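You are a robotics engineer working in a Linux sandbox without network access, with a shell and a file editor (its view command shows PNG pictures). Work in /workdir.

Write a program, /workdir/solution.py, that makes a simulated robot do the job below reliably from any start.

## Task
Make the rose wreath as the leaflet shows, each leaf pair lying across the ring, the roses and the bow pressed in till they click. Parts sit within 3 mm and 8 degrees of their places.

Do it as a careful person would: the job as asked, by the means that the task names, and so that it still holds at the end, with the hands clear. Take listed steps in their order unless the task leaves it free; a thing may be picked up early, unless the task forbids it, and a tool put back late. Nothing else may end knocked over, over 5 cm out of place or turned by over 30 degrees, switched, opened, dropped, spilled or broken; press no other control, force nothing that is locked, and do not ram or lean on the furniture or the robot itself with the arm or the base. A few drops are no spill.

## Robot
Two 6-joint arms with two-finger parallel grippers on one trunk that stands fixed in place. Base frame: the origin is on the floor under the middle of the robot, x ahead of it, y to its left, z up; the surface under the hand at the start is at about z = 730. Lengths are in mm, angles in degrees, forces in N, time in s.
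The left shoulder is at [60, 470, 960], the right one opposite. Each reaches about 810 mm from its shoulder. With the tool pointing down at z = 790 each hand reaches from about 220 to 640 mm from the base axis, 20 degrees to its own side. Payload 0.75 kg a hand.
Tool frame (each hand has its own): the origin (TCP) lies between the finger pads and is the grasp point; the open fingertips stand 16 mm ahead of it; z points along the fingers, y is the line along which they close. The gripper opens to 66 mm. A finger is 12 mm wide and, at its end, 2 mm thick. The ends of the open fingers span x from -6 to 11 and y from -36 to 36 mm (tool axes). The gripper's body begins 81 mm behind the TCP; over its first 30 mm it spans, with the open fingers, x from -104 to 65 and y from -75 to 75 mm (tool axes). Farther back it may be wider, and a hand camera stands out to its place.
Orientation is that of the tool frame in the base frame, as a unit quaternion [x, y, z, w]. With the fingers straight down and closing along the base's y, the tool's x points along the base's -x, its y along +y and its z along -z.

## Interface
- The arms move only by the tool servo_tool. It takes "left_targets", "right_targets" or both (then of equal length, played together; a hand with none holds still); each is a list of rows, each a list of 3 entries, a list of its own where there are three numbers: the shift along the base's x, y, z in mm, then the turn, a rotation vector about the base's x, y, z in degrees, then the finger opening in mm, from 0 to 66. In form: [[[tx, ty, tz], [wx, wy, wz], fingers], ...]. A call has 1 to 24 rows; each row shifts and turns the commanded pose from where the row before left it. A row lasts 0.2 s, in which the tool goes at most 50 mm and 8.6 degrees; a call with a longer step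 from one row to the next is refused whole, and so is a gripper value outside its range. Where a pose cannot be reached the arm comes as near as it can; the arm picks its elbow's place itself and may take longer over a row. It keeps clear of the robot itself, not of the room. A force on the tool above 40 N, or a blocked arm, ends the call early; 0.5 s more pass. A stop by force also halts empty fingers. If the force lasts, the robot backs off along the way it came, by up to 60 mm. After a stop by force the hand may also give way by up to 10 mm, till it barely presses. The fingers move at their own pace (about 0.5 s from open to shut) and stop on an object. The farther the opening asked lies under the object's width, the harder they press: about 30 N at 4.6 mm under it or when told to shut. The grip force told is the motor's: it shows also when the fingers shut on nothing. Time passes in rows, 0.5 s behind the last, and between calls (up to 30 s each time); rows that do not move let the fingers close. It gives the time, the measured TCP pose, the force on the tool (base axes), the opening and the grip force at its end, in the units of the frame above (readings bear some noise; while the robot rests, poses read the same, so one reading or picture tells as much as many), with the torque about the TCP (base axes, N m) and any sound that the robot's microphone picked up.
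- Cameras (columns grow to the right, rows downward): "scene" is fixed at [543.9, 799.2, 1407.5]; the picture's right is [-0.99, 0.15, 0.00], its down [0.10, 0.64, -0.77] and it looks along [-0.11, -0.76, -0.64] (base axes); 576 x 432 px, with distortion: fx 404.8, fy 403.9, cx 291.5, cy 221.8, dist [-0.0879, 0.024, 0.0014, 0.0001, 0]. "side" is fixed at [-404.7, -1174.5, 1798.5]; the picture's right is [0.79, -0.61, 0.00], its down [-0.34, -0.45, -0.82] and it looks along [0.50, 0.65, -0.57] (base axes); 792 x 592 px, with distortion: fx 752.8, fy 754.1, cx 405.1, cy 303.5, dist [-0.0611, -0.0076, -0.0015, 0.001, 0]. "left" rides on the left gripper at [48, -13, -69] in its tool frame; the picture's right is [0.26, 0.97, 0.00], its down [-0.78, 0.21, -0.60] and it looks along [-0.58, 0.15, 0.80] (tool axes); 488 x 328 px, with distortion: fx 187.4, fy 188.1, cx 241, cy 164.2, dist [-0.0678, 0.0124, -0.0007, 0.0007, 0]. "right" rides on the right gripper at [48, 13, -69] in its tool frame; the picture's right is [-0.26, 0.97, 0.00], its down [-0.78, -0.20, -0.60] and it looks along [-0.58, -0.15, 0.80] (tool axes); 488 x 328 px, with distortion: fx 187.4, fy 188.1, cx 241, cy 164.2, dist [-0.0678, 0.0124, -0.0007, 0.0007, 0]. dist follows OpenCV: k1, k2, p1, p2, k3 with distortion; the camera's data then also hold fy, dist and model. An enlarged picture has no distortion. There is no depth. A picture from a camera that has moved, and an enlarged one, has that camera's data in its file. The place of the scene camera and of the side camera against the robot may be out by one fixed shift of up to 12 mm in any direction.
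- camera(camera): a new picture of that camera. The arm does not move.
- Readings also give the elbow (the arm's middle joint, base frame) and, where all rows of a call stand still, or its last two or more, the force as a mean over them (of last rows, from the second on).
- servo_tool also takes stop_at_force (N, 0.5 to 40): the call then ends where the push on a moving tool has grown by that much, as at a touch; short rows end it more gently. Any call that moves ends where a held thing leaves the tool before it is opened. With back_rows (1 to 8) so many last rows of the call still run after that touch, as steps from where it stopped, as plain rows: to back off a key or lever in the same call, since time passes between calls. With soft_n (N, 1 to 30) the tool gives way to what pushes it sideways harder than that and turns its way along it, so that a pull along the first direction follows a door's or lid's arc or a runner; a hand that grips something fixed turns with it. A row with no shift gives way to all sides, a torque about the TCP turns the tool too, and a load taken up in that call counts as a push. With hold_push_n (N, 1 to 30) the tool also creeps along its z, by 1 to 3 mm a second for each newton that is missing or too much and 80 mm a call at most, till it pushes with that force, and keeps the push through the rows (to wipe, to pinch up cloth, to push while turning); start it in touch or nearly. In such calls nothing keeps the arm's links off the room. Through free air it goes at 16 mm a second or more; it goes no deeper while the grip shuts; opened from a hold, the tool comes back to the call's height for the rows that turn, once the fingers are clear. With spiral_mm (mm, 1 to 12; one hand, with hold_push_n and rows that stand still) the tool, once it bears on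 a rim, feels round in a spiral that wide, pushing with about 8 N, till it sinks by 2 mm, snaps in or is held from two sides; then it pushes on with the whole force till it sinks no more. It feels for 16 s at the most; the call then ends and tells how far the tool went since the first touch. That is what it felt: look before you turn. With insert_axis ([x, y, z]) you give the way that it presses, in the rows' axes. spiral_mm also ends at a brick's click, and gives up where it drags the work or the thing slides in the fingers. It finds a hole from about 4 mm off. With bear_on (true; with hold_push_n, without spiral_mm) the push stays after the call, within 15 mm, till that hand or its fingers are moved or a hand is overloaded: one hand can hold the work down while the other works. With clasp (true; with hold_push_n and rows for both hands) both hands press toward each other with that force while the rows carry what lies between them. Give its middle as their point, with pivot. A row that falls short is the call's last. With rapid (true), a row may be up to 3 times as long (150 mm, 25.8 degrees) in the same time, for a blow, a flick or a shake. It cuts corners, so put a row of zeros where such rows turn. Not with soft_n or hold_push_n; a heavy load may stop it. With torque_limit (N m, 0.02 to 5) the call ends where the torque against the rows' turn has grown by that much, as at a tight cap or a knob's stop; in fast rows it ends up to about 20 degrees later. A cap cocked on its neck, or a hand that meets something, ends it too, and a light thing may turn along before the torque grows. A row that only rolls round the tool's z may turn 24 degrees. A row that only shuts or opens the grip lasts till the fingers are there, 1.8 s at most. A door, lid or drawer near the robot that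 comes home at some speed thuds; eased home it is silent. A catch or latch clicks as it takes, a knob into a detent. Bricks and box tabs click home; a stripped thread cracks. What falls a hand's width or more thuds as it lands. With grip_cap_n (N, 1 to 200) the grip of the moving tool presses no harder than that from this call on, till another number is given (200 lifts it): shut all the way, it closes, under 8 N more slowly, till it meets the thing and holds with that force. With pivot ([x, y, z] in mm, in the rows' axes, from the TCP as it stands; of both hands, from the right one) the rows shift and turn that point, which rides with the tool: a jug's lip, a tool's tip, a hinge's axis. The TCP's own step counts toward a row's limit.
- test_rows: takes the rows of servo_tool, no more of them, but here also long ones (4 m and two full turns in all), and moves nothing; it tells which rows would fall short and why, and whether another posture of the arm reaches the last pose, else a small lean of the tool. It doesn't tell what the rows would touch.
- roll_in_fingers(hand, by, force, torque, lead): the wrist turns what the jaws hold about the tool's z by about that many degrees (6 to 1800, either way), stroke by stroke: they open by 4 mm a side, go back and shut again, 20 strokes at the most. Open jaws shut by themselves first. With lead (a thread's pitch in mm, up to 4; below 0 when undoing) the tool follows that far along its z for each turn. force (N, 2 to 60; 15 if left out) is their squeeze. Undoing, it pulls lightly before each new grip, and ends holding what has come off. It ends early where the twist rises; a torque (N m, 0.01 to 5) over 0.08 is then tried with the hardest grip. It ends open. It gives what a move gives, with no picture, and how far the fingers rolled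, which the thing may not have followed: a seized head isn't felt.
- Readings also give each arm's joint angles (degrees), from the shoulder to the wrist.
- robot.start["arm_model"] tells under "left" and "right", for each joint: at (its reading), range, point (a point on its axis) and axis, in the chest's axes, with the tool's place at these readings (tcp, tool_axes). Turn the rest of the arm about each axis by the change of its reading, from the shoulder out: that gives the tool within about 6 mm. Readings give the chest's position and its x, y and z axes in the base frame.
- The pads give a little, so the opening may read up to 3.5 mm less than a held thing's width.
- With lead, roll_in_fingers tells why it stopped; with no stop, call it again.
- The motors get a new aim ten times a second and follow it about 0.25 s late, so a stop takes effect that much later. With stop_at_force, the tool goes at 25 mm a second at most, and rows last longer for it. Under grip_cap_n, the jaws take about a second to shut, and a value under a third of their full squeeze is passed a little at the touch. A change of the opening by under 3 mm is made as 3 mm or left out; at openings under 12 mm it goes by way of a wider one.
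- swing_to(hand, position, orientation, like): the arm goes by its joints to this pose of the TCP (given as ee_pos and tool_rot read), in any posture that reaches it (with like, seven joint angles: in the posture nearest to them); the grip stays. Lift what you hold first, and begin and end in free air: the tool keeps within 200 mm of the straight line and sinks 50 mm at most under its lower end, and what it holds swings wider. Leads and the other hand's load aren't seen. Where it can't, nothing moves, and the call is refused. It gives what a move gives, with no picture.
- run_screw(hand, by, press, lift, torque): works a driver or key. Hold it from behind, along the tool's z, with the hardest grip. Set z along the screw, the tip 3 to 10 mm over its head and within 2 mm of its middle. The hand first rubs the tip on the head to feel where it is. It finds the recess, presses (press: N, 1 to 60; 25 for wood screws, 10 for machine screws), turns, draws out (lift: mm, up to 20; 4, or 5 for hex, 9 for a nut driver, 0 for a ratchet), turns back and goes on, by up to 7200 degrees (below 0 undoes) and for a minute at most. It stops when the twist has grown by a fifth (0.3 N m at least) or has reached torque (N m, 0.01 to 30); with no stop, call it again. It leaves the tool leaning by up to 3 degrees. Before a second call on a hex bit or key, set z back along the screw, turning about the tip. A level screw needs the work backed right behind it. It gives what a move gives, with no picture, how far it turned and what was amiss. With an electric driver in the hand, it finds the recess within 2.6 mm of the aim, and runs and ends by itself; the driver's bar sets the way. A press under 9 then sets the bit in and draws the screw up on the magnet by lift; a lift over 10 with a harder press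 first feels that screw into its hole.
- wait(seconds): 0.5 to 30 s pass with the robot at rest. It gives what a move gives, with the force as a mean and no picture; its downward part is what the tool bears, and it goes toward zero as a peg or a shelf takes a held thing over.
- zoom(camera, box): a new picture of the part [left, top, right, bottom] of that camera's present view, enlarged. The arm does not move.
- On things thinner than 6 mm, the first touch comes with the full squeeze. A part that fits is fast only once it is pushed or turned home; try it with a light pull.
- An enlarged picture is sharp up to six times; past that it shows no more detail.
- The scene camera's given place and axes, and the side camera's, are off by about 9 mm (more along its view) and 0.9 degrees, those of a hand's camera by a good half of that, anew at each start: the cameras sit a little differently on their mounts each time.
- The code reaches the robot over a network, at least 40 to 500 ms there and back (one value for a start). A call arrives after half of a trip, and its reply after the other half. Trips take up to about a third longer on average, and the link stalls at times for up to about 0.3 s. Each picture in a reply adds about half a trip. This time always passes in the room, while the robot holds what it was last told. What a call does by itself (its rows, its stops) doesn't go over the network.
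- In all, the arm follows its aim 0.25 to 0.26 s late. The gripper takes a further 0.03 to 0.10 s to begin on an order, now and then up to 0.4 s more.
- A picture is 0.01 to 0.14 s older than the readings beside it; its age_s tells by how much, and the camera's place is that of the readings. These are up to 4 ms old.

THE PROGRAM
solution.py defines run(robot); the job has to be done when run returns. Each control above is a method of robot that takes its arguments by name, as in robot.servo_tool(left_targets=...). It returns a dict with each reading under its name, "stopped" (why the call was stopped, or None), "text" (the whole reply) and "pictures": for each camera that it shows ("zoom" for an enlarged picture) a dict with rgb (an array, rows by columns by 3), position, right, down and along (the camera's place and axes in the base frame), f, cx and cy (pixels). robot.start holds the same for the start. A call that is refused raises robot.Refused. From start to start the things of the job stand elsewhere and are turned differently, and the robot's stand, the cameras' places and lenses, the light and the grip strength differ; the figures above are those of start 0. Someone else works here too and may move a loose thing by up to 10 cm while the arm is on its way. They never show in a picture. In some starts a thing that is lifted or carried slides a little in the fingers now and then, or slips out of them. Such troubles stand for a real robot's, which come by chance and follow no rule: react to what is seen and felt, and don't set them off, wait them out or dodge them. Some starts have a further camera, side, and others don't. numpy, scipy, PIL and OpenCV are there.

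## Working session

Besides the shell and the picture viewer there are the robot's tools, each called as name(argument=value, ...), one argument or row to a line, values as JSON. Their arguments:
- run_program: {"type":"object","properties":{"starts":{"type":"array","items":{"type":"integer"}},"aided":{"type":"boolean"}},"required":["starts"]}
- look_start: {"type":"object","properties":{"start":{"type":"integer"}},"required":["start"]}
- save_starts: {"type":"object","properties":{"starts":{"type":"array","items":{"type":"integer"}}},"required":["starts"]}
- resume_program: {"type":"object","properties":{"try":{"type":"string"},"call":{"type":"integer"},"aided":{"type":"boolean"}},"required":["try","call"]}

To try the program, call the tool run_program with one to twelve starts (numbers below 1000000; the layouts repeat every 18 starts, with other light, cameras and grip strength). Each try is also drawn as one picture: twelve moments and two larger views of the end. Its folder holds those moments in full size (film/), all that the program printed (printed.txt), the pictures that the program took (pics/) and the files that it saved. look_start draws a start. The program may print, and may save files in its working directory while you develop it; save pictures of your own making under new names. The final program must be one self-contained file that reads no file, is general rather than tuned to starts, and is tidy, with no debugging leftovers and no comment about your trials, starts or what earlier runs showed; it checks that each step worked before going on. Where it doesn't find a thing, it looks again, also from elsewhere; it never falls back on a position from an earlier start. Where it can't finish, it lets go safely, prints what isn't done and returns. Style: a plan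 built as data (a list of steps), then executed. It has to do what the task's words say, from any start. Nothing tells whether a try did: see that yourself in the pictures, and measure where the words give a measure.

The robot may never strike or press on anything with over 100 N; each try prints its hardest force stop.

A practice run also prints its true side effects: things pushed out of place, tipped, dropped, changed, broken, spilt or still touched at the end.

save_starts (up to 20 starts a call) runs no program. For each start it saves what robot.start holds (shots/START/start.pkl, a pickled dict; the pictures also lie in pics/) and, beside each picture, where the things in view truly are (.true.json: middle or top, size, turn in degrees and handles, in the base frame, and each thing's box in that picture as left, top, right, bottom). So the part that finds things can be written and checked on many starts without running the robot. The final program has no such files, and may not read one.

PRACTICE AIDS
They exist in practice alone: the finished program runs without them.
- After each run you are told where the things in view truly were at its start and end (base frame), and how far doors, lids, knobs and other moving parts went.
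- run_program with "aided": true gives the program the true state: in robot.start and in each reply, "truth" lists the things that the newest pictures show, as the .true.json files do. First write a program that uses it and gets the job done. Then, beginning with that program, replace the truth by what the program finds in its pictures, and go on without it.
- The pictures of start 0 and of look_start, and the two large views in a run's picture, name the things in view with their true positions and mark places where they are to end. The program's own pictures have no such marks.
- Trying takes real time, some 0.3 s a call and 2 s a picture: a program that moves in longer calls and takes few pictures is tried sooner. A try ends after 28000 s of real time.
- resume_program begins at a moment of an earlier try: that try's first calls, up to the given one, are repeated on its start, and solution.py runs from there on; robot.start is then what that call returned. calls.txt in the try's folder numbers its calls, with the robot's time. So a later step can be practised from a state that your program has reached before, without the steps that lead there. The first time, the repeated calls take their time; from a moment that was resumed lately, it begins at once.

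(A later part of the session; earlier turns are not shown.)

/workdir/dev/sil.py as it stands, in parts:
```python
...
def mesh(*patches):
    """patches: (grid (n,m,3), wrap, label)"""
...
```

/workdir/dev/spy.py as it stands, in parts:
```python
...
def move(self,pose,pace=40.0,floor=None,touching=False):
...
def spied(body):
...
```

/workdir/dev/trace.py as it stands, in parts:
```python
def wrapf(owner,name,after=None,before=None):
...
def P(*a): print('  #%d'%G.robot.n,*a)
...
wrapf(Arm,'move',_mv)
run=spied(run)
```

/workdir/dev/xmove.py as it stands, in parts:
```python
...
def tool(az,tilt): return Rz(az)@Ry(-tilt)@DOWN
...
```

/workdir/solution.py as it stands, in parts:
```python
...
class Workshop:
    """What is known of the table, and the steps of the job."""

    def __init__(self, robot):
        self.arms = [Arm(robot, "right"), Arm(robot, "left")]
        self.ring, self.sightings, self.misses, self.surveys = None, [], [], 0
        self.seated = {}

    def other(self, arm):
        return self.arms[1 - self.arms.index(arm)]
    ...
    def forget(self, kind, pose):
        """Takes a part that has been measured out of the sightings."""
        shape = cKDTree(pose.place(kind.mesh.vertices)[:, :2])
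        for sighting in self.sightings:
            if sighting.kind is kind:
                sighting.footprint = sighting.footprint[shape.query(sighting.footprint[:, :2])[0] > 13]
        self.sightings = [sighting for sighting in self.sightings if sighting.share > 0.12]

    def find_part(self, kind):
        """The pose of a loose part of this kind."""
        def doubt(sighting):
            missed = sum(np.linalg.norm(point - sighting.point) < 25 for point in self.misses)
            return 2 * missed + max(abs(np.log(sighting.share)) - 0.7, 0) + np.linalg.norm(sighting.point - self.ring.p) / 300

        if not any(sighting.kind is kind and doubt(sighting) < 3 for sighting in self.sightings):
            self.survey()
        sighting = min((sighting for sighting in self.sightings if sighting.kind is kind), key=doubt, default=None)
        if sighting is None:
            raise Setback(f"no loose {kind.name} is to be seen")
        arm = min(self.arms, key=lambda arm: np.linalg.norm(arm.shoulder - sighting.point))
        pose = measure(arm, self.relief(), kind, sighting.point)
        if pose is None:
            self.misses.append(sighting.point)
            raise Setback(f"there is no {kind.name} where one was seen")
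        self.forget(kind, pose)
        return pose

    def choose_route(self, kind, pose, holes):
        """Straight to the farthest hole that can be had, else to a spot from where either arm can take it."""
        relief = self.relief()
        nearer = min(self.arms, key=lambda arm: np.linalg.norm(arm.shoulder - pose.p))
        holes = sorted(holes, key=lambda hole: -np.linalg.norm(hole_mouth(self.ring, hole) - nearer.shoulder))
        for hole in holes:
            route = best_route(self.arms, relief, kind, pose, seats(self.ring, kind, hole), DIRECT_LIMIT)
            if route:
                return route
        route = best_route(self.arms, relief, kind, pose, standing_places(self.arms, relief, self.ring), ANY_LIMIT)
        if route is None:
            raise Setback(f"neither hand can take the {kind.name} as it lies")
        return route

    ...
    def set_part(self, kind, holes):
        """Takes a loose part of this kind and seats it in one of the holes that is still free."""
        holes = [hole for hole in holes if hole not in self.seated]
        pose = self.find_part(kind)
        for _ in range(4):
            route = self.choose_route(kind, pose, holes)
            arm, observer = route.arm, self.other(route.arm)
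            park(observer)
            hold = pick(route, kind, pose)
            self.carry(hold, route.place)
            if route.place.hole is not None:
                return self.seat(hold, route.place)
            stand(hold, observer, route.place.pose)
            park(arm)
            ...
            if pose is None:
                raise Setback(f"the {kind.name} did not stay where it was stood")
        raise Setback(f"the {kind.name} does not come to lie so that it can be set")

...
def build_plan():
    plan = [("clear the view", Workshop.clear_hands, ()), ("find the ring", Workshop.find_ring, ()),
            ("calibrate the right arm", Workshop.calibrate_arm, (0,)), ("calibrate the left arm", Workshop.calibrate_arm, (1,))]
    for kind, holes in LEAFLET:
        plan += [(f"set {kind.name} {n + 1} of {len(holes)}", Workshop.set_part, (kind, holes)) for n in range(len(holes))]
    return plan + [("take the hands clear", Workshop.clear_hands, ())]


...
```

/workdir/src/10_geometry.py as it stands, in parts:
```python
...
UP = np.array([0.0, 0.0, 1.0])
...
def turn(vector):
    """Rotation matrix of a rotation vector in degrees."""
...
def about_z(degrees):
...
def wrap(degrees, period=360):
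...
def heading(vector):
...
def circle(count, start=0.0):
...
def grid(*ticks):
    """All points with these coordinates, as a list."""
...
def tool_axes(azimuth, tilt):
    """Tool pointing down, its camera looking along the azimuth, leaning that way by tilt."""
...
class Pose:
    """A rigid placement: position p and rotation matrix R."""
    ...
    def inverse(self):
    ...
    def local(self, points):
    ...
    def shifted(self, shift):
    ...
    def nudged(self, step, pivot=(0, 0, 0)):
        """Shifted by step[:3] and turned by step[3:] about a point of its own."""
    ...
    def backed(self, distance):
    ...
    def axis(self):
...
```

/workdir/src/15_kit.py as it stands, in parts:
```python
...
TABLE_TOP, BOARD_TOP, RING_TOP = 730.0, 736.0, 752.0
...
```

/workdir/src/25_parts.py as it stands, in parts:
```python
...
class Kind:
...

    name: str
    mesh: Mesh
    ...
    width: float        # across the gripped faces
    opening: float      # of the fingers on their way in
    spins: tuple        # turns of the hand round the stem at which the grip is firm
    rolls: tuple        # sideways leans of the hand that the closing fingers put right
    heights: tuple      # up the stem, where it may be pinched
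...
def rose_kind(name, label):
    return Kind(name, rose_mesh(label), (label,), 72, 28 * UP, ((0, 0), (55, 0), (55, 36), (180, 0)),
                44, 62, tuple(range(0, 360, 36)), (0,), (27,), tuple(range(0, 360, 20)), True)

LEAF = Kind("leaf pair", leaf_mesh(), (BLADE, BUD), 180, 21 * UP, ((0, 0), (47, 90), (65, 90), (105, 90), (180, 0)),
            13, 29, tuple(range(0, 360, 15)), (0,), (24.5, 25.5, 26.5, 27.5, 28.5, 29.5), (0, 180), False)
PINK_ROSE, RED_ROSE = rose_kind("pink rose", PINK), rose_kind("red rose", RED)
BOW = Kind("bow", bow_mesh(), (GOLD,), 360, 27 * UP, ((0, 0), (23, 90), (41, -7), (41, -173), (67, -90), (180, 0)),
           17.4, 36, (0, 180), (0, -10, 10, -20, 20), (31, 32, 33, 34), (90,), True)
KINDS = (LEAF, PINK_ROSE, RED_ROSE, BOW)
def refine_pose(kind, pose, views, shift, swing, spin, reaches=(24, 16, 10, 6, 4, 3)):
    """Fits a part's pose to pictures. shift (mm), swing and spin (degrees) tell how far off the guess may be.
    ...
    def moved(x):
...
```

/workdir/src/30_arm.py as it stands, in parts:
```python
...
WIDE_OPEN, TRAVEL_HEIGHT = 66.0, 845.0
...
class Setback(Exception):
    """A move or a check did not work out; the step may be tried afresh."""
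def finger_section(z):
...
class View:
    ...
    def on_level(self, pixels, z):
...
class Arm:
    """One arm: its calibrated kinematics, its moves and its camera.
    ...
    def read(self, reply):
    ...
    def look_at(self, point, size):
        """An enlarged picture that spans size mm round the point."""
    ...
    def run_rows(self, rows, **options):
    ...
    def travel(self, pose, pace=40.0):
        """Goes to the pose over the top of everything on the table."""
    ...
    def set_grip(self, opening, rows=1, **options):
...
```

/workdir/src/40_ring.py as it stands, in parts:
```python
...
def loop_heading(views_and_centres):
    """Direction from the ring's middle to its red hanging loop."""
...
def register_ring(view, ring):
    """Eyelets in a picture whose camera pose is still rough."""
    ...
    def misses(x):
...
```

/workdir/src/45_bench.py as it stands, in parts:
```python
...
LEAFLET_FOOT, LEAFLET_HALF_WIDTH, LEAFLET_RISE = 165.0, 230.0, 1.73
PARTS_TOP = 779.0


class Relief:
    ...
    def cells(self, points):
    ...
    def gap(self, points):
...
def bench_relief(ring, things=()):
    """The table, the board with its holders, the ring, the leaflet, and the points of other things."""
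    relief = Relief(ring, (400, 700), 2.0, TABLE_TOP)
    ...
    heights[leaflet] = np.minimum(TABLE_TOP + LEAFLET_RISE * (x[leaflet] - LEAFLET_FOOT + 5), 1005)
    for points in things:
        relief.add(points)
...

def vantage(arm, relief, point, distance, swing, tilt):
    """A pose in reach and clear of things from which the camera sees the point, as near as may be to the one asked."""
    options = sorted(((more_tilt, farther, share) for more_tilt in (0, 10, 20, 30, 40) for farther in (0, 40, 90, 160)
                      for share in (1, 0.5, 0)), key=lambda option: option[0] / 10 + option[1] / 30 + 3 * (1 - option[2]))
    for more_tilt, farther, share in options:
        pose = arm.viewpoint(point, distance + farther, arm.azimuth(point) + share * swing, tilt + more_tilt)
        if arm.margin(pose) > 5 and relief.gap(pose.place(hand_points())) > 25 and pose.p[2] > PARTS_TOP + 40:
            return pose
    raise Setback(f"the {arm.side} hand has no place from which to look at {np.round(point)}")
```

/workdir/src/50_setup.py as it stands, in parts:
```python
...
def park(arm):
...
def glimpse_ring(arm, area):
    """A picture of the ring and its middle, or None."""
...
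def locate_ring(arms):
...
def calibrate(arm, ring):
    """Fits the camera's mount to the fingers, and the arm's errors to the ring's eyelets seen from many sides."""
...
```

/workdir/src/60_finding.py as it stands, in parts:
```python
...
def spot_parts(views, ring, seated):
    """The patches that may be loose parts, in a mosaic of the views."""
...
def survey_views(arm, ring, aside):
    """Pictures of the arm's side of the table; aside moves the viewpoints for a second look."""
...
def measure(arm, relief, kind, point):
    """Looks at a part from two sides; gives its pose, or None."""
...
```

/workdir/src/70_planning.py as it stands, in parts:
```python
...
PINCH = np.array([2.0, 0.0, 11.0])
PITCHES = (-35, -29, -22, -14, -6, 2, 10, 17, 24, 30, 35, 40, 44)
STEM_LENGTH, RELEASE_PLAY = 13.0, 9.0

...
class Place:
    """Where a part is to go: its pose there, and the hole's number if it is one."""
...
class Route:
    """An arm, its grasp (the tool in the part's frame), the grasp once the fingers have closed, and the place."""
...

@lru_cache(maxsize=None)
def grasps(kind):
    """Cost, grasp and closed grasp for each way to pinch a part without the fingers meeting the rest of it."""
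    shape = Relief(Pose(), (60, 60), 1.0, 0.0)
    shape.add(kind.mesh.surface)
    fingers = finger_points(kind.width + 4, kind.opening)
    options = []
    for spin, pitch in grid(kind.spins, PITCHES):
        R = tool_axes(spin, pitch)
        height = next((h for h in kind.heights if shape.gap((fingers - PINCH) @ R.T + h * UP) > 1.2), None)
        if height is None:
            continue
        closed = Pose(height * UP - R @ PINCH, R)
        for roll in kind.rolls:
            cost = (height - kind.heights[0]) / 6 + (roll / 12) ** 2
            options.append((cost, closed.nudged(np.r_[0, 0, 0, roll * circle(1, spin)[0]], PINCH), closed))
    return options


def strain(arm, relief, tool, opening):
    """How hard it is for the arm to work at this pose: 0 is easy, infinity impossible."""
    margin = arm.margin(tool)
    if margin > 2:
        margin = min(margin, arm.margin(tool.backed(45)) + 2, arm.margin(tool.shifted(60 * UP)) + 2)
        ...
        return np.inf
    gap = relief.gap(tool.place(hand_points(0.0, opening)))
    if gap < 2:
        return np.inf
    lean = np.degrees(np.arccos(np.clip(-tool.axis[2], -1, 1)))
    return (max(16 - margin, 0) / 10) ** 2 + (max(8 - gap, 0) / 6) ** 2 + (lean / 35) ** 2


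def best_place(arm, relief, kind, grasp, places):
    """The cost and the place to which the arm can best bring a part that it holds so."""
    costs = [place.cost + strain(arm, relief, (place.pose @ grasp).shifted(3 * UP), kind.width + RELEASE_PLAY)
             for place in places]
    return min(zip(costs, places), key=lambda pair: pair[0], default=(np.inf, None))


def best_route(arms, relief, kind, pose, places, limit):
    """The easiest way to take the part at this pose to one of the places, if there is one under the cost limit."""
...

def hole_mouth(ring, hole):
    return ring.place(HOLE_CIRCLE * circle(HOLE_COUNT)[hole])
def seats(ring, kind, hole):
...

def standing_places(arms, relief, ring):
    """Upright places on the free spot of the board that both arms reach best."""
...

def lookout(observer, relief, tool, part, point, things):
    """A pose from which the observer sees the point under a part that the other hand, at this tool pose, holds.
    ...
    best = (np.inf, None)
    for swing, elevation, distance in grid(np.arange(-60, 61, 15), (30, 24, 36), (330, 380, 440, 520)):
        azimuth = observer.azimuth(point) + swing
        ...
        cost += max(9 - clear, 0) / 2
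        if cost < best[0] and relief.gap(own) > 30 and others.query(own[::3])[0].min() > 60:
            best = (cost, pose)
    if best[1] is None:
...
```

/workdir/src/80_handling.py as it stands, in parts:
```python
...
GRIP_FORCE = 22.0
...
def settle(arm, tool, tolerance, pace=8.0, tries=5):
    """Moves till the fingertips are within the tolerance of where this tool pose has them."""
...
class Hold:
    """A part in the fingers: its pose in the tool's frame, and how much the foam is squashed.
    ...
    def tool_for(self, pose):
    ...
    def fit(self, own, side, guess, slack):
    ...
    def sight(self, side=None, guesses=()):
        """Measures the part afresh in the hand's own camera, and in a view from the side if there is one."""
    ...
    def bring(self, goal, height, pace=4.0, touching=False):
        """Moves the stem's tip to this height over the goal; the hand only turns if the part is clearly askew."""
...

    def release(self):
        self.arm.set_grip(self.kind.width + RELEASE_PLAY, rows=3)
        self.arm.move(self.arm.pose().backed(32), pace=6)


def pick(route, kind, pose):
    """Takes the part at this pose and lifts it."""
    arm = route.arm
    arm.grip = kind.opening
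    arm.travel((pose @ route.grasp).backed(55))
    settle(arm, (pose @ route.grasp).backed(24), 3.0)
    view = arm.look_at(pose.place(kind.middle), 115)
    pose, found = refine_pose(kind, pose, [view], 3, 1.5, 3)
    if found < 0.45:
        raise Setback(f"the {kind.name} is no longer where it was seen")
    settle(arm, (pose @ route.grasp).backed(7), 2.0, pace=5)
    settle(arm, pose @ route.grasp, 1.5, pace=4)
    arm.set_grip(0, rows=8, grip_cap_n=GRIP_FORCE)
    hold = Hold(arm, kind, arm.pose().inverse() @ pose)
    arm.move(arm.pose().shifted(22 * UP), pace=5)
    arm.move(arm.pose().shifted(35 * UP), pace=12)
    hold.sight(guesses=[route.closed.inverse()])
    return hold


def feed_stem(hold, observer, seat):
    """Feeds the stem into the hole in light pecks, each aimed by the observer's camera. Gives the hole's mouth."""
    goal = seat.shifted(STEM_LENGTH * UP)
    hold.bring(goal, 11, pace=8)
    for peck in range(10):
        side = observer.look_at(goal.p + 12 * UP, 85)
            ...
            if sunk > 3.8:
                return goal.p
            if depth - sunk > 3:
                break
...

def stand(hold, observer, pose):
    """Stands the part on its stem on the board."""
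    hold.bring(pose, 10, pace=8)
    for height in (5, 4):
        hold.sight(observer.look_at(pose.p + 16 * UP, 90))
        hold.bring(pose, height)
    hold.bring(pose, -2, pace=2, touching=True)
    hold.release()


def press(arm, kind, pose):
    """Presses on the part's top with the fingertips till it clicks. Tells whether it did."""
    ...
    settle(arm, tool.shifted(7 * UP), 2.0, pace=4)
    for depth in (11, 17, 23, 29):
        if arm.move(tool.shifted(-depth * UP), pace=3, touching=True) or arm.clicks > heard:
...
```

View /workdir/tmp/m.png

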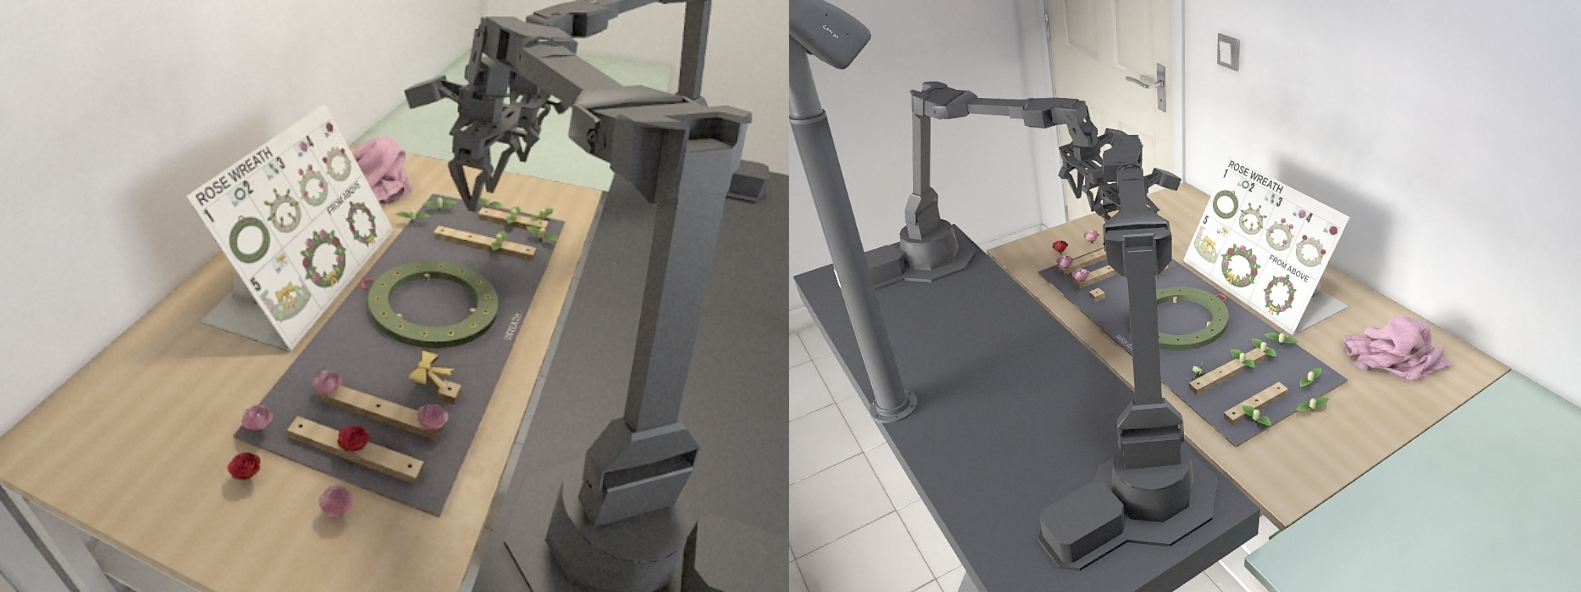

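```bash
cd /workdir; python3 - <<'E'
import pickle,numpy as np,cv2
p=pickle.load(open('shots/0/start.pkl','rb'))['pictures']['side']
K=np.array([[p['f'],0,p['cx']],[0,p['fy'],p['cy']],[0,0,1]])
for u in ((470,510),(170,228),(350,390)):
    x=cv2.undistortPoints(np.array([[u]],float),K,np.array(p['dist']))[0,0]; r=x[0]*np.array(p['right'])+x[1]*np.array(p['down'])+np.array(p['along']); o=np.array(p['position'])
    print([ (o+r*(z-o[2])/r[2]).round() for z in (815,833,850)])
E
python3 - <<'E'
p='/workdir/src/45_bench.py'; s=open(p).read()
s=s.replace("PARTS_TOP = 779.0\n","PARTS_TOP = 779.0\nPLATFORM_FRONT, PLATFORM_TOP = 195.0, 838.0\n")
s=s.replace('''    for points in things:''','''    heights[ring.place(np.stack([x, y, 0 * x], -1))[..., 0] < PLATFORM_FRONT] = PLATFORM_TOP
    for points in things:''')
s=s.replace("the ring, the leaflet, and the points of other things","the ring, the leaflet, the robot's platform and other things")
a=s.index('@lru_cache(maxsize=None)\ndef finger_points'); b=s.index('def vantage')
s=s[:a]+'''@lru_cache(maxsize=None)
def hand_points(opening=WIDE_OPEN):
    """Points of the fingers' sweep, the gripper's body, the camera and the wrist, in the tool's frame."""
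    points = []
    for z in (16, 13, 10, 6, 1, -5, -12, -19, -38, -58):
        x0, x1, inner, outer = finger_section(z)
        across = np.linspace(inner, opening / 2 + outer, 6)
        points.append(grid(np.linspace(x0, x1, 4), np.r_[-across, across], [z]))
    body = grid(np.linspace(-104, 65, 14), np.linspace(-75, 75, 13), [-81])
    rims = grid([-104, 65], np.linspace(-75, 75, 13), [-96, -111])
    camera = grid([30, 48, 64], np.linspace(-32, 32, 6), [-60])
    wrist = [55 * circle(12) + z * UP for z in (-150, -210)]
    return np.vstack([*points, body, rims, camera, *wrist])


def in_sight(relief, camera, point):
    """Whether nothing stands between the camera and the neighbourhood of the point."""
    length = np.linalg.norm(camera - point)
    return relief.gap(point + np.arange(70, length, 4)[:, None] * (camera - point) / length) > 4


'''+s[b:]
s=s.replace('''        if arm.margin(pose) > 5 and relief.gap(pose.place(hand_points())) > 25 and pose.p[2] > PARTS_TOP + 40:
''','''        if (arm.margin(pose) > 5 and pose.p[2] > PARTS_TOP + 40 and relief.gap(pose.place(hand_points())) > 20
                and in_sight(relief, (pose @ arm.mount).p, point)):
''')
s=s.replace("for more_tilt in (0, 10, 20, 30, 40) for farther","for more_tilt in (0, -12, 10, -24, 20, 30, 40) for farther").replace("option[0] / 10 +","abs(option[0]) / 10 +")
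open(p,'w').write(s)

p='/workdir/src/25_parts.py'; s=open(p).read()
s=s.replace("    opening: float      # of the fingers on their way in\n","    opening: float      # of the fingers on their way in\n    narrowest: float    # opening down to which they must stay clear of blades, loops and tails\n")
s=s.replace("44, 62, tuple","44, 62, 50, tuple").replace("13, 29, tuple","13, 29, 7, tuple").replace("17.4, 36, (0, 180)","17.4, 36, 22, (0, 180)").replace("(31, 32, 33, 34)","(31, 32, 33, 34, 16)")
open(p,'w').write(s)

p='/workdir/src/70_planning.py'; s=open(p).read()
s=s.replace("PITCHES = (-35, -29, -22, -14, -6, 2, 10, 17, 24, 30, 35, 40, 44)\n","SETTING_PITCHES = (-35, -29, -22, -14, -6, 2, 10, 17, 24, 30, 35, 40, 44)\nTURNING_PITCHES = (-150, -120, -90, -70, -50, 55, 70, 90, 120, 150, 180)\n")
a=s.index('@lru_cache'); b=s.index('def strain')
s=s[:a]+'''def fingers_meet(points, narrowest, widest, margin):
    """Whether the fingers, between two openings, come within the margin of any of these points of the tool's frame."""
    x, y, z = points.T
    x0, x1, inner, outer = finger_section(z)
    return np.any((z < 16 + margin) & (x0 - margin < x) & (x < x1 + margin)
                  & (narrowest / 2 + inner - margin < np.abs(y)) & (np.abs(y) < widest / 2 + outer + margin))


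@lru_cache(maxsize=None)
def grasps(kind):
    """Cost, grasp and closed grasp for each way to pinch a part without the fingers meeting the rest of it."""
    frail = kind.mesh.surface[np.linalg.norm(kind.mesh.surface[:, :2], axis=1) > kind.width / 2 + 1]
    options = []
    for spin, pitch in grid(kind.spins, SETTING_PITCHES + TURNING_PITCHES):
        R = tool_axes(spin, pitch)
        for height in kind.heights:
            closed = Pose(height * UP - R @ PINCH, R)
            if not fingers_meet(closed.local(frail), kind.narrowest, kind.opening, 1.5):
                cost = abs(height - kind.heights[0]) / 5 + 0.5 * (kind is LEAF) * np.sin(np.radians(spin)) ** 2
                options += [(cost + (roll / 12) ** 2, closed.nudged(np.r_[0, 0, 0, roll * circle(1, spin)[0]], PINCH), closed)
                            for roll in kind.rolls]
                break
    return options


'''+s[b:]
s=s.replace("hand_points(0.0, opening)","hand_points(opening)")
a=s.index('def standing_places'); b=s.index('def lookout')
s=s[:a]+'''def free_spot(arms, relief, ring):
    """The free spot of the board that both arms reach best."""
    spots = ring.place(grid(np.arange(-135, 136, 15), np.arange(-200, 201, 10), [BOARD_TOP - RING_TOP]))
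    room = cv2.distanceTransform((relief.heights <= BOARD_TOP).astype(np.uint8), cv2.DIST_L2, 3) * relief.step
    far = np.max([np.linalg.norm((spots - arm.shoulder)[:, :2], axis=1) for arm in arms], axis=0)
    cramped = np.maximum(54 - room[relief.cells(spots)], 0) + np.maximum(PLATFORM_FRONT + 130 - spots[:, 0], 0) / 4
    return spots[np.argmin(far + 6 * cramped)]


def standing_places(spot):
    return [Place(Pose(spot, about_z(yaw))) for yaw in range(0, 360, 20)]


def lying_places(spot, kind, pose):
    """Ways to lay a part down on the spot; best is the more upright, with its top toward the robot."""
    places, across = [], np.cross(pose.axis, UP) + 1e-6 * pose.R[:, 0]
    for righting, yaw, drop in grid(np.arange(0, pose.tilt + 1, 25), np.arange(0, 360, 30), (1, 30)):
        R = about_z(yaw) @ turn(righting * across / np.linalg.norm(across)) @ pose.R
        lowest = (kind.mesh.vertices @ R[2]).min()
        lying = Pose(spot - (R @ kind.middle) * [1, 1, 0] + (drop - lowest) * UP, R)
        places.append(Place(lying, cost=max(lying.tilt - 65, 0) / 15 + 2 * (1 + lying.axis[0]) + drop / 12))
    return places


'''+s[b:]
s=s.replace("        if cost < best[0] and relief.gap(own) > 30 and others.query(own[::3])[0].min() > 60:\n","        if (cost < best[0] and relief.gap(own) > 22 and in_sight(relief, (pose @ observer.mount).p, point)\n                and others.query(own[::3])[0].min() > 55):\n")
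s=s.replace("grid(np.arange(-60, 61, 15), (30, 24, 36), (330, 380, 440, 520))","grid(np.arange(-75, 76, 15), (30, 24, 36, 42), (330, 380, 440, 520))")
s=s.replace('''    costs = [place.cost + strain(arm, relief, (place.pose @ grasp).shifted(3 * UP), kind.width + RELEASE_PLAY)
             for place in places]
    return min(zip(costs, places), key=lambda pair: pair[0], default=(np.inf, None))
''','''    best = np.inf, None
    for place in sorted(places, key=lambda place: place.cost):
        if place.cost >= best[0]:
            break
        cost = place.cost + strain(arm, relief, (place.pose @ grasp).shifted(2 * UP), kind.width + RELEASE_PLAY)
        if cost < best[0]:
            best = cost, place
    return best
''')
s=s.replace('''    margin = arm.margin(tool)
    if margin > 2:''','''    lean = np.degrees(np.arccos(np.clip(-tool.axis[2], -1, 1)))
    margin = arm.margin(tool) if lean < 65 else 0
    if margin > 2:''').replace('''    lean = np.degrees(np.arccos(np.clip(-tool.axis[2], -1, 1)))
    return (max''','''    return (max''')
open(p,'w').write(s)

p='/workdir/src/80_handling.py'; s=open(p).read()
a=s.index('    def release(self):'); b=s.index('def feed_stem')
s=s[:a]+'''    def release(self):
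        """Opens the fingers by degrees, so that the part can settle between them, and draws the hand back."""
        openings = self.kind.width + np.array([1.5, 1.5, 1.5, 5, 5, RELEASE_PLAY])
        self.arm.grip = float(openings[-1])
        self.arm.run_rows([[[0, 0, 0], [0, 0, 0], float(opening)] for opening in openings])
        self.arm.move(self.arm.pose().backed(32), pace=6)


def grip(route, kind, pose):
    """Closes the fingers on the part at this pose, after a last look at it."""
    arm = route.arm
    arm.grip = kind.opening
    arm.travel((pose @ route.grasp).backed(55))
    settle(arm, (pose @ route.grasp).backed(24), 3.0)
    view = arm.look_at(pose.place(kind.middle), 115)
    pose, found = refine_pose(kind, pose, [view], 3, 1.5, 3)
    if found < 0.45:
        raise Setback(f"the {kind.name} is no longer where it was seen")
    settle(arm, (pose @ route.grasp).backed(7), 2.0, pace=5)
    settle(arm, pose @ route.grasp, 1.5, pace=4)
    arm.set_grip(0, rows=8, grip_cap_n=GRIP_FORCE)
    return Hold(arm, kind, arm.pose().inverse() @ pose)


'''+s[b:]
a=s.index('def stand('); b=s.index('def press')
s=s[:a]+'''def stand(hold, observer, pose):
    """Stands the part on its stem on the board, set plumb by the observer's camera."""
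    hold.bring(pose, 10, pace=8)
    for height in (5, 4):
        hold.sight(observer.look_at(pose.p + 16 * UP, 90))
        hold.bring(pose, height)
    hold.bring(pose, -1.5, pace=2, touching=True)
    hold.release()


'''+s[b:]
s=s.replace('''    def release(self):''','''    def twist(self, degrees, sink=0.0):
        """Turns the part round the upright through its stem's tip, and lowers it."""
        here = self.pose
        self.arm.move(self.tool_for(Pose(here.p - sink * UP, about_z(degrees) @ here.R)), 2.5, touching=True)

    def release(self):''')
open(p,'w').write(s)
E
cat > src/90_job.py <<'E'
# ---------------------------------------------------------------- the job

DIRECT_LIMIT, ANY_LIMIT = 4.5, 16.0
TURN_TOLERANCE, HEIGHT_TOLERANCE = 3.5, 2.2
ATTEMPTS = 7


class Workshop:
    """What is known of the table, and the steps of the job."""

    def __init__(self, robot):
        self.arms = [Arm(robot, "right"), Arm(robot, "left")]
        self.ring, self.hold = None, None
        self.sightings, self.misses, self.surveys = [], [], 0
        self.seated = {}

    def other(self, arm):
        return self.arms[1 - self.arms.index(arm)]

    def nearer(self, point):
        return min(self.arms, key=lambda arm: np.linalg.norm(arm.shoulder - point))

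    def seated_parts(self):
        return [(kind, self.ring @ pose) for kind, pose in self.seated.values()]

    def things(self):
        return ([sighting.footprint for sighting in self.sightings]
                + [pose.place(kind.mesh.vertices) for kind, pose in self.seated_parts()])

    def relief(self):
        return bench_relief(self.ring, self.things())

    # -------- getting ready

    def clear_hands(self):
        for arm in self.arms[::-1]:
            park(arm)

    def find_ring(self):
        self.ring = locate_ring(self.arms)

    def calibrate_arm(self, index):
        calibrate(self.arms[index], self.ring)

    # -------- finding a part

    def survey(self):
        views = []
        self.clear_hands()
        for arm in self.arms:
            arm.grip = WIDE_OPEN
            views += survey_views(arm, self.ring, (0, -120, 60, -240)[self.surveys % 4])
            park(arm)
        self.surveys += 1
        self.sightings = spot_parts(views, self.ring, self.seated_parts())

    def forget(self, kind, pose):
        """Takes a part that has been measured out of the sightings."""
        shape = cKDTree(pose.place(kind.mesh.vertices)[:, :2])
        for sighting in self.sightings:
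            if sighting.kind is kind:
                sighting.footprint = sighting.footprint[shape.query(sighting.footprint[:, :2])[0] > 13]
        self.sightings = [sighting for sighting in self.sightings if sighting.share > 0.12]

    def measure_at(self, kind, point):
        arm = self.nearer(point)
        park(self.other(arm))
        pose = measure(arm, self.relief(), kind, point)
        if pose is None:
            self.misses.append(point)
            raise Setback(f"there is no {kind.name} where one was expected")
        self.forget(kind, pose)
        return pose

    def find_part(self, kind):
        """The pose of a loose part of this kind."""
        def doubt(sighting):
            missed = sum(np.linalg.norm(point - sighting.point) < 25 for point in self.misses)
            odd = max(abs(np.log(sighting.share)) - (1.7 if kind is LEAF else 0.9), 0)
            return 2 * missed + 2 * odd + np.linalg.norm(sighting.point - self.ring.p) / 300

        if not any(sighting.kind is kind and doubt(sighting) < 2.5 for sighting in self.sightings):
            self.survey()
        sighting = min((sighting for sighting in self.sightings if sighting.kind is kind), key=doubt, default=None)
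        if sighting is None:
            raise Setback(f"no loose {kind.name} is to be seen")
        return self.measure_at(kind, sighting.point)

    # -------- moving a part

    def choose_route(self, kind, pose, holes):
        """Straight to the farthest hole that can be had, else to a spot where it is handier for either arm."""
        relief, shoulder = self.relief(), self.nearer(pose.p).shoulder
        spot = free_spot(self.arms, relief, self.ring)
        holes = sorted(holes, key=lambda hole: -np.linalg.norm(hole_mouth(self.ring, hole) - shoulder))
        choices = [(seats(self.ring, kind, hole), DIRECT_LIMIT) for hole in holes]
        choices += [(standing_places(spot), 2 * DIRECT_LIMIT), (lying_places(spot, kind, pose), ANY_LIMIT)]
        picks = ways_to_pick(self.arms, relief, kind, pose)
        for places, limit in choices:
            route = best_route(picks, relief, kind, places, limit)
            if route:
                return route
        self.misses.append(pose.place(kind.middle))
        raise Setback(f"neither hand can take the {kind.name} as it lies")

    def pick(self, route, kind, pose):
        park(self.other(route.arm))
        self.hold = grip(route, kind, pose)
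        route.arm.move(route.arm.pose().shifted(22 * UP), pace=5)
        route.arm.move(route.arm.pose().shifted(35 * UP), pace=12)
        self.hold.sight(guesses=[route.closed.inverse()])

    def carry(self, pose):
        """Brings the held part over the pose, clear of all that stands there."""
        hold = self.hold
        lowest = pose.place(hold.kind.mesh.vertices)[:, 2].min()
        hold.arm.travel(hold.tool_for(pose.shifted((PARTS_TOP + 8 - lowest) * UP)), pace=25)
        hold.sight()

    def post_observer(self, pose):
        """Puts the other hand where its camera sees the stem's tip of the held part at this pose."""
        observer, vertices = self.other(self.hold.arm), self.hold.kind.mesh.vertices
        part = pose.place(vertices[vertices[:, 2] > STEM_LENGTH])
        observer.grip = WIDE_OPEN
        observer.travel(lookout(observer, self.relief(), self.hold.tool_for(pose), part, pose.p + 2 * UP, self.things()))
        return observer

    def let_go(self):
        hold, self.hold = self.hold, None
        hold.release()

    def put_down(self, pose):
        self.carry(pose)
        if pose.tilt < 1:
            plumb(self.hold, self.post_observer(pose), pose)
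        else:
            self.hold.bring(pose, 8, pace=6)
        self.hold.bring(pose, -1.5, pace=2, touching=True)
        self.let_go()

    def set_part(self, kind, holes, count):
        """Seats loose parts of this kind till so many of the holes are filled."""
        while sum(hole in self.seated for hole in holes) < count:
            free = [hole for hole in holes if hole not in self.seated]
            pose = self.find_part(kind)
            for _ in range(6):
                hole = next((hole for hole in free if self.stands_in(pose, hole)), None)
                if hole is not None:
                    self.take_over(kind, hole, pose)
                    break
                route = self.choose_route(kind, pose, free)
                self.pick(route, kind, pose)
                if route.place.hole is not None:
                    self.seat(route)
                    break
                self.put_down(route.place.pose)
                pose = self.measure_at(kind, route.place.pose.place(kind.middle))
            else:
                raise Setback(f"the {kind.name} does not come to lie so that it can be set")

    def seat(self, route):
        hold, arm, kind, hole = self.hold, route.arm, self.hold.kind, route.place.hole
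        _, place = best_place(arm, self.relief(), kind, hold.held.inverse(), seats(self.ring, kind, hole))
        if place is None:
            raise Setback(f"the {kind.name} sits too far askew in the fingers")
        heard, mouth = arm.clicks, place.pose.shifted(STEM_LENGTH * UP)
        self.carry(mouth)
        mouth = feed_stem(hold, self.post_observer(mouth), mouth)
        askew = wrap(heading(mouth.R[:, 0]) - heading(hold.pose.R[:, 0]))
        hold.twist(askew if len(kind.turns) <= 2 and abs(askew) > 1.5 else 0, hold.pose.p[2] - (RING_TOP - 10.5))
        pose = Pose(mouth.p - hold.offset - STEM_LENGTH * UP, about_z(heading(hold.pose.R[:, 0])))
        self.let_go()
        self.finish(arm, kind, hole, pose, arm.clicks > heard)

    # -------- a part that is in its hole

    def stands_in(self, pose, hole):
        off = pose.p - hole_mouth(self.ring, hole)
        return pose.tilt < 15 and np.linalg.norm(off[:2]) < 6 and off[2] < -4

    def turn_error(self, kind, hole, pose):
        """Degrees by which a part in its hole has to be turned."""
        errors = [wrap(heading(seat.pose.R[:, 0]) - heading(pose.R[:, 0])) for seat in seats(self.ring, kind, hole)]
        return min(errors, key=abs) if len(kind.turns) <= 2 else 0.0

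    def route_in_place(self, kind, hole, pose):
        """The easiest grasp on a part that is to stay in its hole."""
        self.seated.pop(hole, None)
        relief = self.relief()
        turned = Place(Pose(pose.p, about_z(self.turn_error(kind, hole, pose)) @ pose.R), hole)
        route = best_route(ways_to_pick(self.arms, relief, kind, pose), relief, kind, [turned], ANY_LIMIT)
        if route is None:
            raise Setback(f"neither hand gets at the {kind.name} in hole {hole}")
        park(self.other(route.arm))
        return route

    def take_over(self, kind, hole, pose, clicked=False):
        """Goes to a part that stands in its hole, and finishes it."""
        route = self.route_in_place(kind, hole, pose)
        route.arm.grip = kind.opening
        route.arm.travel((pose @ route.grasp).backed(32))
        self.finish(route.arm, kind, hole, pose, clicked)

    def finish(self, arm, kind, hole, pose, clicked):
        """With the hand just above it: turns the part true, presses it home, and checks how it sits."""
        pressed = 0
        for _ in range(7):
            pose, found = refine_pose(kind, pose, [arm.look_at(pose.place(kind.middle), 115)], (3, 3, 2), 2, 6)
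            if found < 0.4 or not self.stands_in(pose, hole):
                raise Setback(f"the {kind.name} is not in hole {hole}")
            error, proud = self.turn_error(kind, hole, pose), pose.p[2] - (RING_TOP - STEM_LENGTH)
            if abs(error) > TURN_TOLERANCE:
                route = self.route_in_place(kind, hole, pose)
                arm, hold = route.arm, grip(route, kind, pose)
                hold.sight()
                hold.twist(self.turn_error(kind, hole, hold.pose))
                pose = hold.pose
                hold.release()
            elif pressed < 2 and (not clicked if kind.clicks else proud > HEIGHT_TOLERANCE):
                clicked, pressed = press(arm, kind, pose), pressed + 1
            else:
                if kind.clicks and not clicked:
                    print(f"no click was heard from the {kind.name} in hole {hole}, though it goes no deeper")
                seat = seats(self.ring, kind, hole)[0].pose
                self.seated[hole] = kind, self.ring.inverse() @ Pose(seat.p, about_z(heading(pose.R[:, 0])))
                return
        raise Setback(f"the {kind.name} in hole {hole} does not come to sit true")

    def look_over(self):
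        """The pose of each seated part as it is now; None where it is gone."""
        poses = {}
        for arm in self.arms:
            side = {hole: part for hole, part in zip(self.seated, self.seated_parts())
                    if self.ring.local(part[1].p)[1] * arm.sign > -arm.sign}
            park(self.other(arm))
            arm.grip = WIDE_OPEN
            arm.travel(vantage(arm, self.relief(), self.ring.place([0, 45 * arm.sign, 0]), 300, 0, 0))
            for hole, (kind, pose) in side.items():
                view = arm.look_at(pose.place(kind.middle), 115)
                fits = [refine_pose(kind, pose @ Pose(R=about_z(spin)), [view], (3, 3, 1), 2, 8) for spin in (0, 18, -18)]
                pose, found = max(fits, key=lambda fit: fit[1])
                poses[hole] = pose if found > 0.35 and self.stands_in(pose, hole) else None
        return poses

    def check_wreath(self, groups):
        """Looks at all that is set so far, and mends what has been turned or lost."""
        for _ in range(3):
            sound = True
            for hole, pose in self.look_over().items():
                kind, expected = self.seated[hole]
                if pose is None:
                    point, arm = (self.ring @ expected).place(kind.middle), self.nearer((self.ring @ expected).p)
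                    park(self.other(arm))
                    pose = measure(arm, self.relief(), kind, point)
                if pose is None or not self.stands_in(pose, hole):
                    del self.seated[hole]
                    sound = False
                elif abs(self.turn_error(kind, hole, pose)) > TURN_TOLERANCE + 1.5:
                    self.take_over(kind, hole, pose, clicked=True)
                    sound = False
            for kind, holes in groups:
                sound &= all(hole in self.seated for hole in holes)
                self.set_part(kind, holes, len(holes))
            if sound:
                return
        raise Setback("the wreath does not stay as it is set")

    # -------- after a setback

    def free_hands(self):
        """Lays down what a hand still holds, and takes both hands clear."""
        hold = self.hold
        if hold is not None and hold.arm.opening > 0.25 * hold.kind.width:
            park(self.other(hold.arm))
            relief = self.relief()
            places = lying_places(free_spot(self.arms, relief, self.ring), hold.kind, hold.pose)
            _, place = best_place(hold.arm, relief, hold.kind, hold.held.inverse(), places)
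            if place is not None:
                hold.arm.travel(hold.tool_for(place.pose.shifted(45 * UP)), pace=25)
                hold.arm.move(hold.tool_for(place.pose.shifted(2 * UP)), pace=5, touching=True)
            self.let_go()
        self.hold = None
        self.clear_hands()

    def recover(self):
        self.free_hands()
        if self.surveys:
            self.ring = track_ring(self.nearer(self.ring.p), self.ring)
            self.survey()


# The leaflet's steps after the first, with the holes counted from the ring's hanging loop.
LEAFLET = ((LEAF, (0, 2, 4, 6, 8, 10, 12)), (PINK_ROSE, (1, 5, 9, 13)), (RED_ROSE, (3, 11)), (BOW, (7,)))


def build_plan():
    """The job as a list of steps: a name, a method of the workshop and its arguments."""
    plan = [("clear the view", Workshop.clear_hands, ()),
            ("find the ring", Workshop.find_ring, ()),
            ("calibrate the right arm", Workshop.calibrate_arm, (0,)),
            ("calibrate the left arm", Workshop.calibrate_arm, (1,))]
    for stage, (kind, holes) in enumerate(LEAFLET, 1):
        plan += [(f"set {kind.name} {count} of {len(holes)}", Workshop.set_part, (kind, holes, count))
                 for count in range(1, len(holes) + 1)]
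        if kind in (LEAF, BOW):
            plan.append((f"check the wreath after the {kind.name}", Workshop.check_wreath, (LEAFLET[:stage],)))
    return plan + [("take the hands clear", Workshop.clear_hands, ())]


def attempt(robot, action, *arguments):
    """Runs the action; tells whether it went through."""
    try:
        action(*arguments)
    except (Setback, robot.Refused) as trouble:
        print(f"  setback: {trouble}")
        return False
    return True


def run(robot):
    shop, plan = Workshop(robot), build_plan()
    for number, (name, action, arguments) in enumerate(plan):
        print(name)
        for _ in range(ATTEMPTS):
            if attempt(robot, action, shop, *arguments):
                break
            attempt(robot, shop.recover)
        else:
            attempt(robot, shop.free_hands)
            print("not done: " + "; ".join(step[0] for step in plan[number:]))
            return
    print("the wreath is made")
E
python3 - <<'E'
p='/workdir/src/70_planning.py'; s=open(p).read()
a=s.index('def best_route'); b=s.index('def hole_mouth')
s=s[:a]+'''def ways_to_pick(arms, relief, kind, pose):
    """Cost, arm, grasp and closed grasp for each way to take the part at this pose, the easiest first."""
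    picks = [(cost + strain(arm, relief, pose @ grasp, kind.opening), arm, grasp, closed)
             for arm in arms if np.linalg.norm(pose.p - arm.shoulder) < 800 for cost, grasp, closed in grasps(kind)]
    return sorted(picks, key=lambda pick: pick[0])


def best_route(picks, relief, kind, places, limit):
    """The easiest way to take the part to one of the places, if there is one under the cost limit."""
    best = None
    for cost, arm, grasp, closed in picks:
        if cost >= limit:
            break
        more, place = best_place(arm, relief, kind, closed, places, limit - cost)
        if place is not None:
            best, limit = Route(cost + more, arm, grasp, closed, place), cost + more
    return best


'''+s[b:]
s=s.replace("def best_place(arm, relief, kind, grasp, places):","def best_place(arm, relief, kind, grasp, places, limit=np.inf):").replace("    best = np.inf, None\n    for place in sorted","    best = limit, None\n    for place in sorted")
open(p,'w').write(s)
p='/workdir/src/80_handling.py'; s=open(p).read()
a=s.index('def stand('); b=s.index('def press')
s=s[:a]+'''def plumb(hold, observer, pose):
    """Holds the part upright just over the pose, by the observer's camera."""
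    hold.bring(pose, 10, pace=8)
    for height in (5, 4):
        hold.sight(observer.look_at(pose.p + 16 * UP, 90))
        hold.bring(pose, height)


'''+s[b:]
s=s.replace("def feed_stem(hold, observer, seat):","def feed_stem(hold, observer, goal):").replace("    goal = seat.shifted(STEM_LENGTH * UP)\n","").replace("return goal.p\n","return goal\n")
s=s.replace('''"""Feeds the stem into the hole in light pecks, each aimed by the observer's camera. Gives the hole's mouth."""''','''"""Feeds the stem into the hole in light pecks, each aimed by the observer's camera.

    goal is the part's pose with its tip in the hole's mouth; gives it as the observer has seen it.
    """''')
s=s.replace("for depth in (11, 17, 23, 29):","for depth in (11, 17, 23, 29) if kind.clicks else (6,):")
open(p,'w').write(s)
p='/workdir/src/50_setup.py'; s=open(p).read()
s+='''def track_ring(arm, ring):
    """The ring's pose by a fresh look, in case it has been moved."""
    glimpse = glimpse_ring(arm, ring.p)
    if glimpse is None:
        return ring
    view, centre = glimpse
    yaw = loop_heading([glimpse])
    if np.linalg.norm(centre - ring.p) < 7 and abs(wrap(yaw - heading(ring.R[:, 0]))) < 7:
        return ring
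    rough = Pose(centre, about_z(yaw))
    eyelets = register_ring(view, rough)
    if len(eyelets) < 3:
        return rough
    model = np.array([rough.local(hole)[:2] @ [1, 1j] for hole, _ in eyelets])
    seen = np.array([view.on_level(pixel, RING_TOP)[:2] @ [1, 1j] for _, pixel in eyelets])
    spin = np.angle(np.vdot(model - model.mean(), seen - seen.mean()))
    middle = seen.mean() - np.exp(1j * spin) * model.mean()
    return Pose([middle.real, middle.imag, RING_TOP], about_z(np.degrees(spin)))


'''
open(p,'w').write(s)
p='/workdir/dev/trace.py'; s=open(p).read()
s=s.replace("run=spied(run)","wrapf(Hold,'twist',lambda r,s,d,sink=0:P('twist %.1f sink %.1f'%(d,sink),s.pose.p,'F',s.arm.force))\nwrapf(Workshop,'put_down',lambda r,s,pose:P('PUTDOWN',pose.p,'tilt %.0f'%pose.tilt))\nrun=spied(run)")
open(p,'w').write(s)
E
./b.sh dev/spy.py dev/trace.py; cat > tmp/a.py <<'E'
import sys,time; sys.path.insert(0,'dev')
from lib import *
for k in KINDS: t=time.time(); print(k.name,len(grasps(k)),time.time()-t)
for k in (LEAF,BOW):
  for c,g,cl in grasps(k):
    sp=round(heading(cl.R[:,1])-90)%360; pi=round(np.degrees(np.arctan2(-cl.R[2,0],-cl.R[2,2])))
    if sp in (0,30,60,90) and np.allclose(g.R,cl.R): print('%d/%d:%.1f'%(sp,pi,cl.place(PINCH)[2]),end=' ')
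  print()
E
python3 tmp/a.py
```

```text
[array([ 182., -584.,  815.]), array([ 171., -595.,  833.]), array([ 161., -605.,  850.])]
[array([173., 632., 815.]), array([162., 599., 833.]), array([152., 568., 850.])]
[array([ 192., -214.,  815.]), array([ 181., -232.,  833.]), array([ 171., -248.,  850.])]
leaf pair 390 0.39784717559814453
pink rose 240 0.018335580825805664
red rose 240 0.017543554306030273
bow 120 0.030083179473876953
0/-35:24.5 0/-29:24.5 0/-22:24.5 0/-14:24.5 0/-6:24.5 0/2:24.5 0/10:24.5 0/17:24.5 0/24:24.5 0/30:24.5 0/35:24.5 0/40:24.5 0/44:24.5 0/-50:24.5 0/55:24.5 0/70:26.5 30/-35:25.5 30/-29:25.5 30/-22:26.5 30/-14:27.5 30/-6:27.5 30/2:27.5 30/10:27.5 30/17:27.5 30/24:27.5 30/30:27.5 30/35:26.5 30/40:26.5 30/44:25.5 30/-50:26.5 30/55:26.5 30/70:27.5 60/-35:29.5 60/-29:28.5 60/-22:28.5 60/-14:28.5 60/-6:27.5 60/2:27.5 60/10:27.5 60/17:28.5 60/24:29.5 60/30:29.5 60/35:29.5 60/40:29.5 60/44:29.5 60/-50:29.5 60/55:29.5 60/70:28.5 90/-35:27.5 90/-29:28.5 90/-22:27.5 90/-14:27.5 90/-6:26.5 90/2:27.5 90/10:27.5 90/17:28.5 90/24:28.5 90/30:28.5 90/35:28.5 90/40:28.5 90/44:28.5 90/-70:29.5 90/-50:27.5 90/55:28.5 90/70:28.5 
0/-35:34.0 0/-29:34.0 0/-22:34.0 0/-14:33.0 0/-6:32.0 0/2:32.0 0/10:33.0 0/17:33.0 0/24:34.0 0/30:34.0 0/40:34.0 0/-50:34.0 
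```

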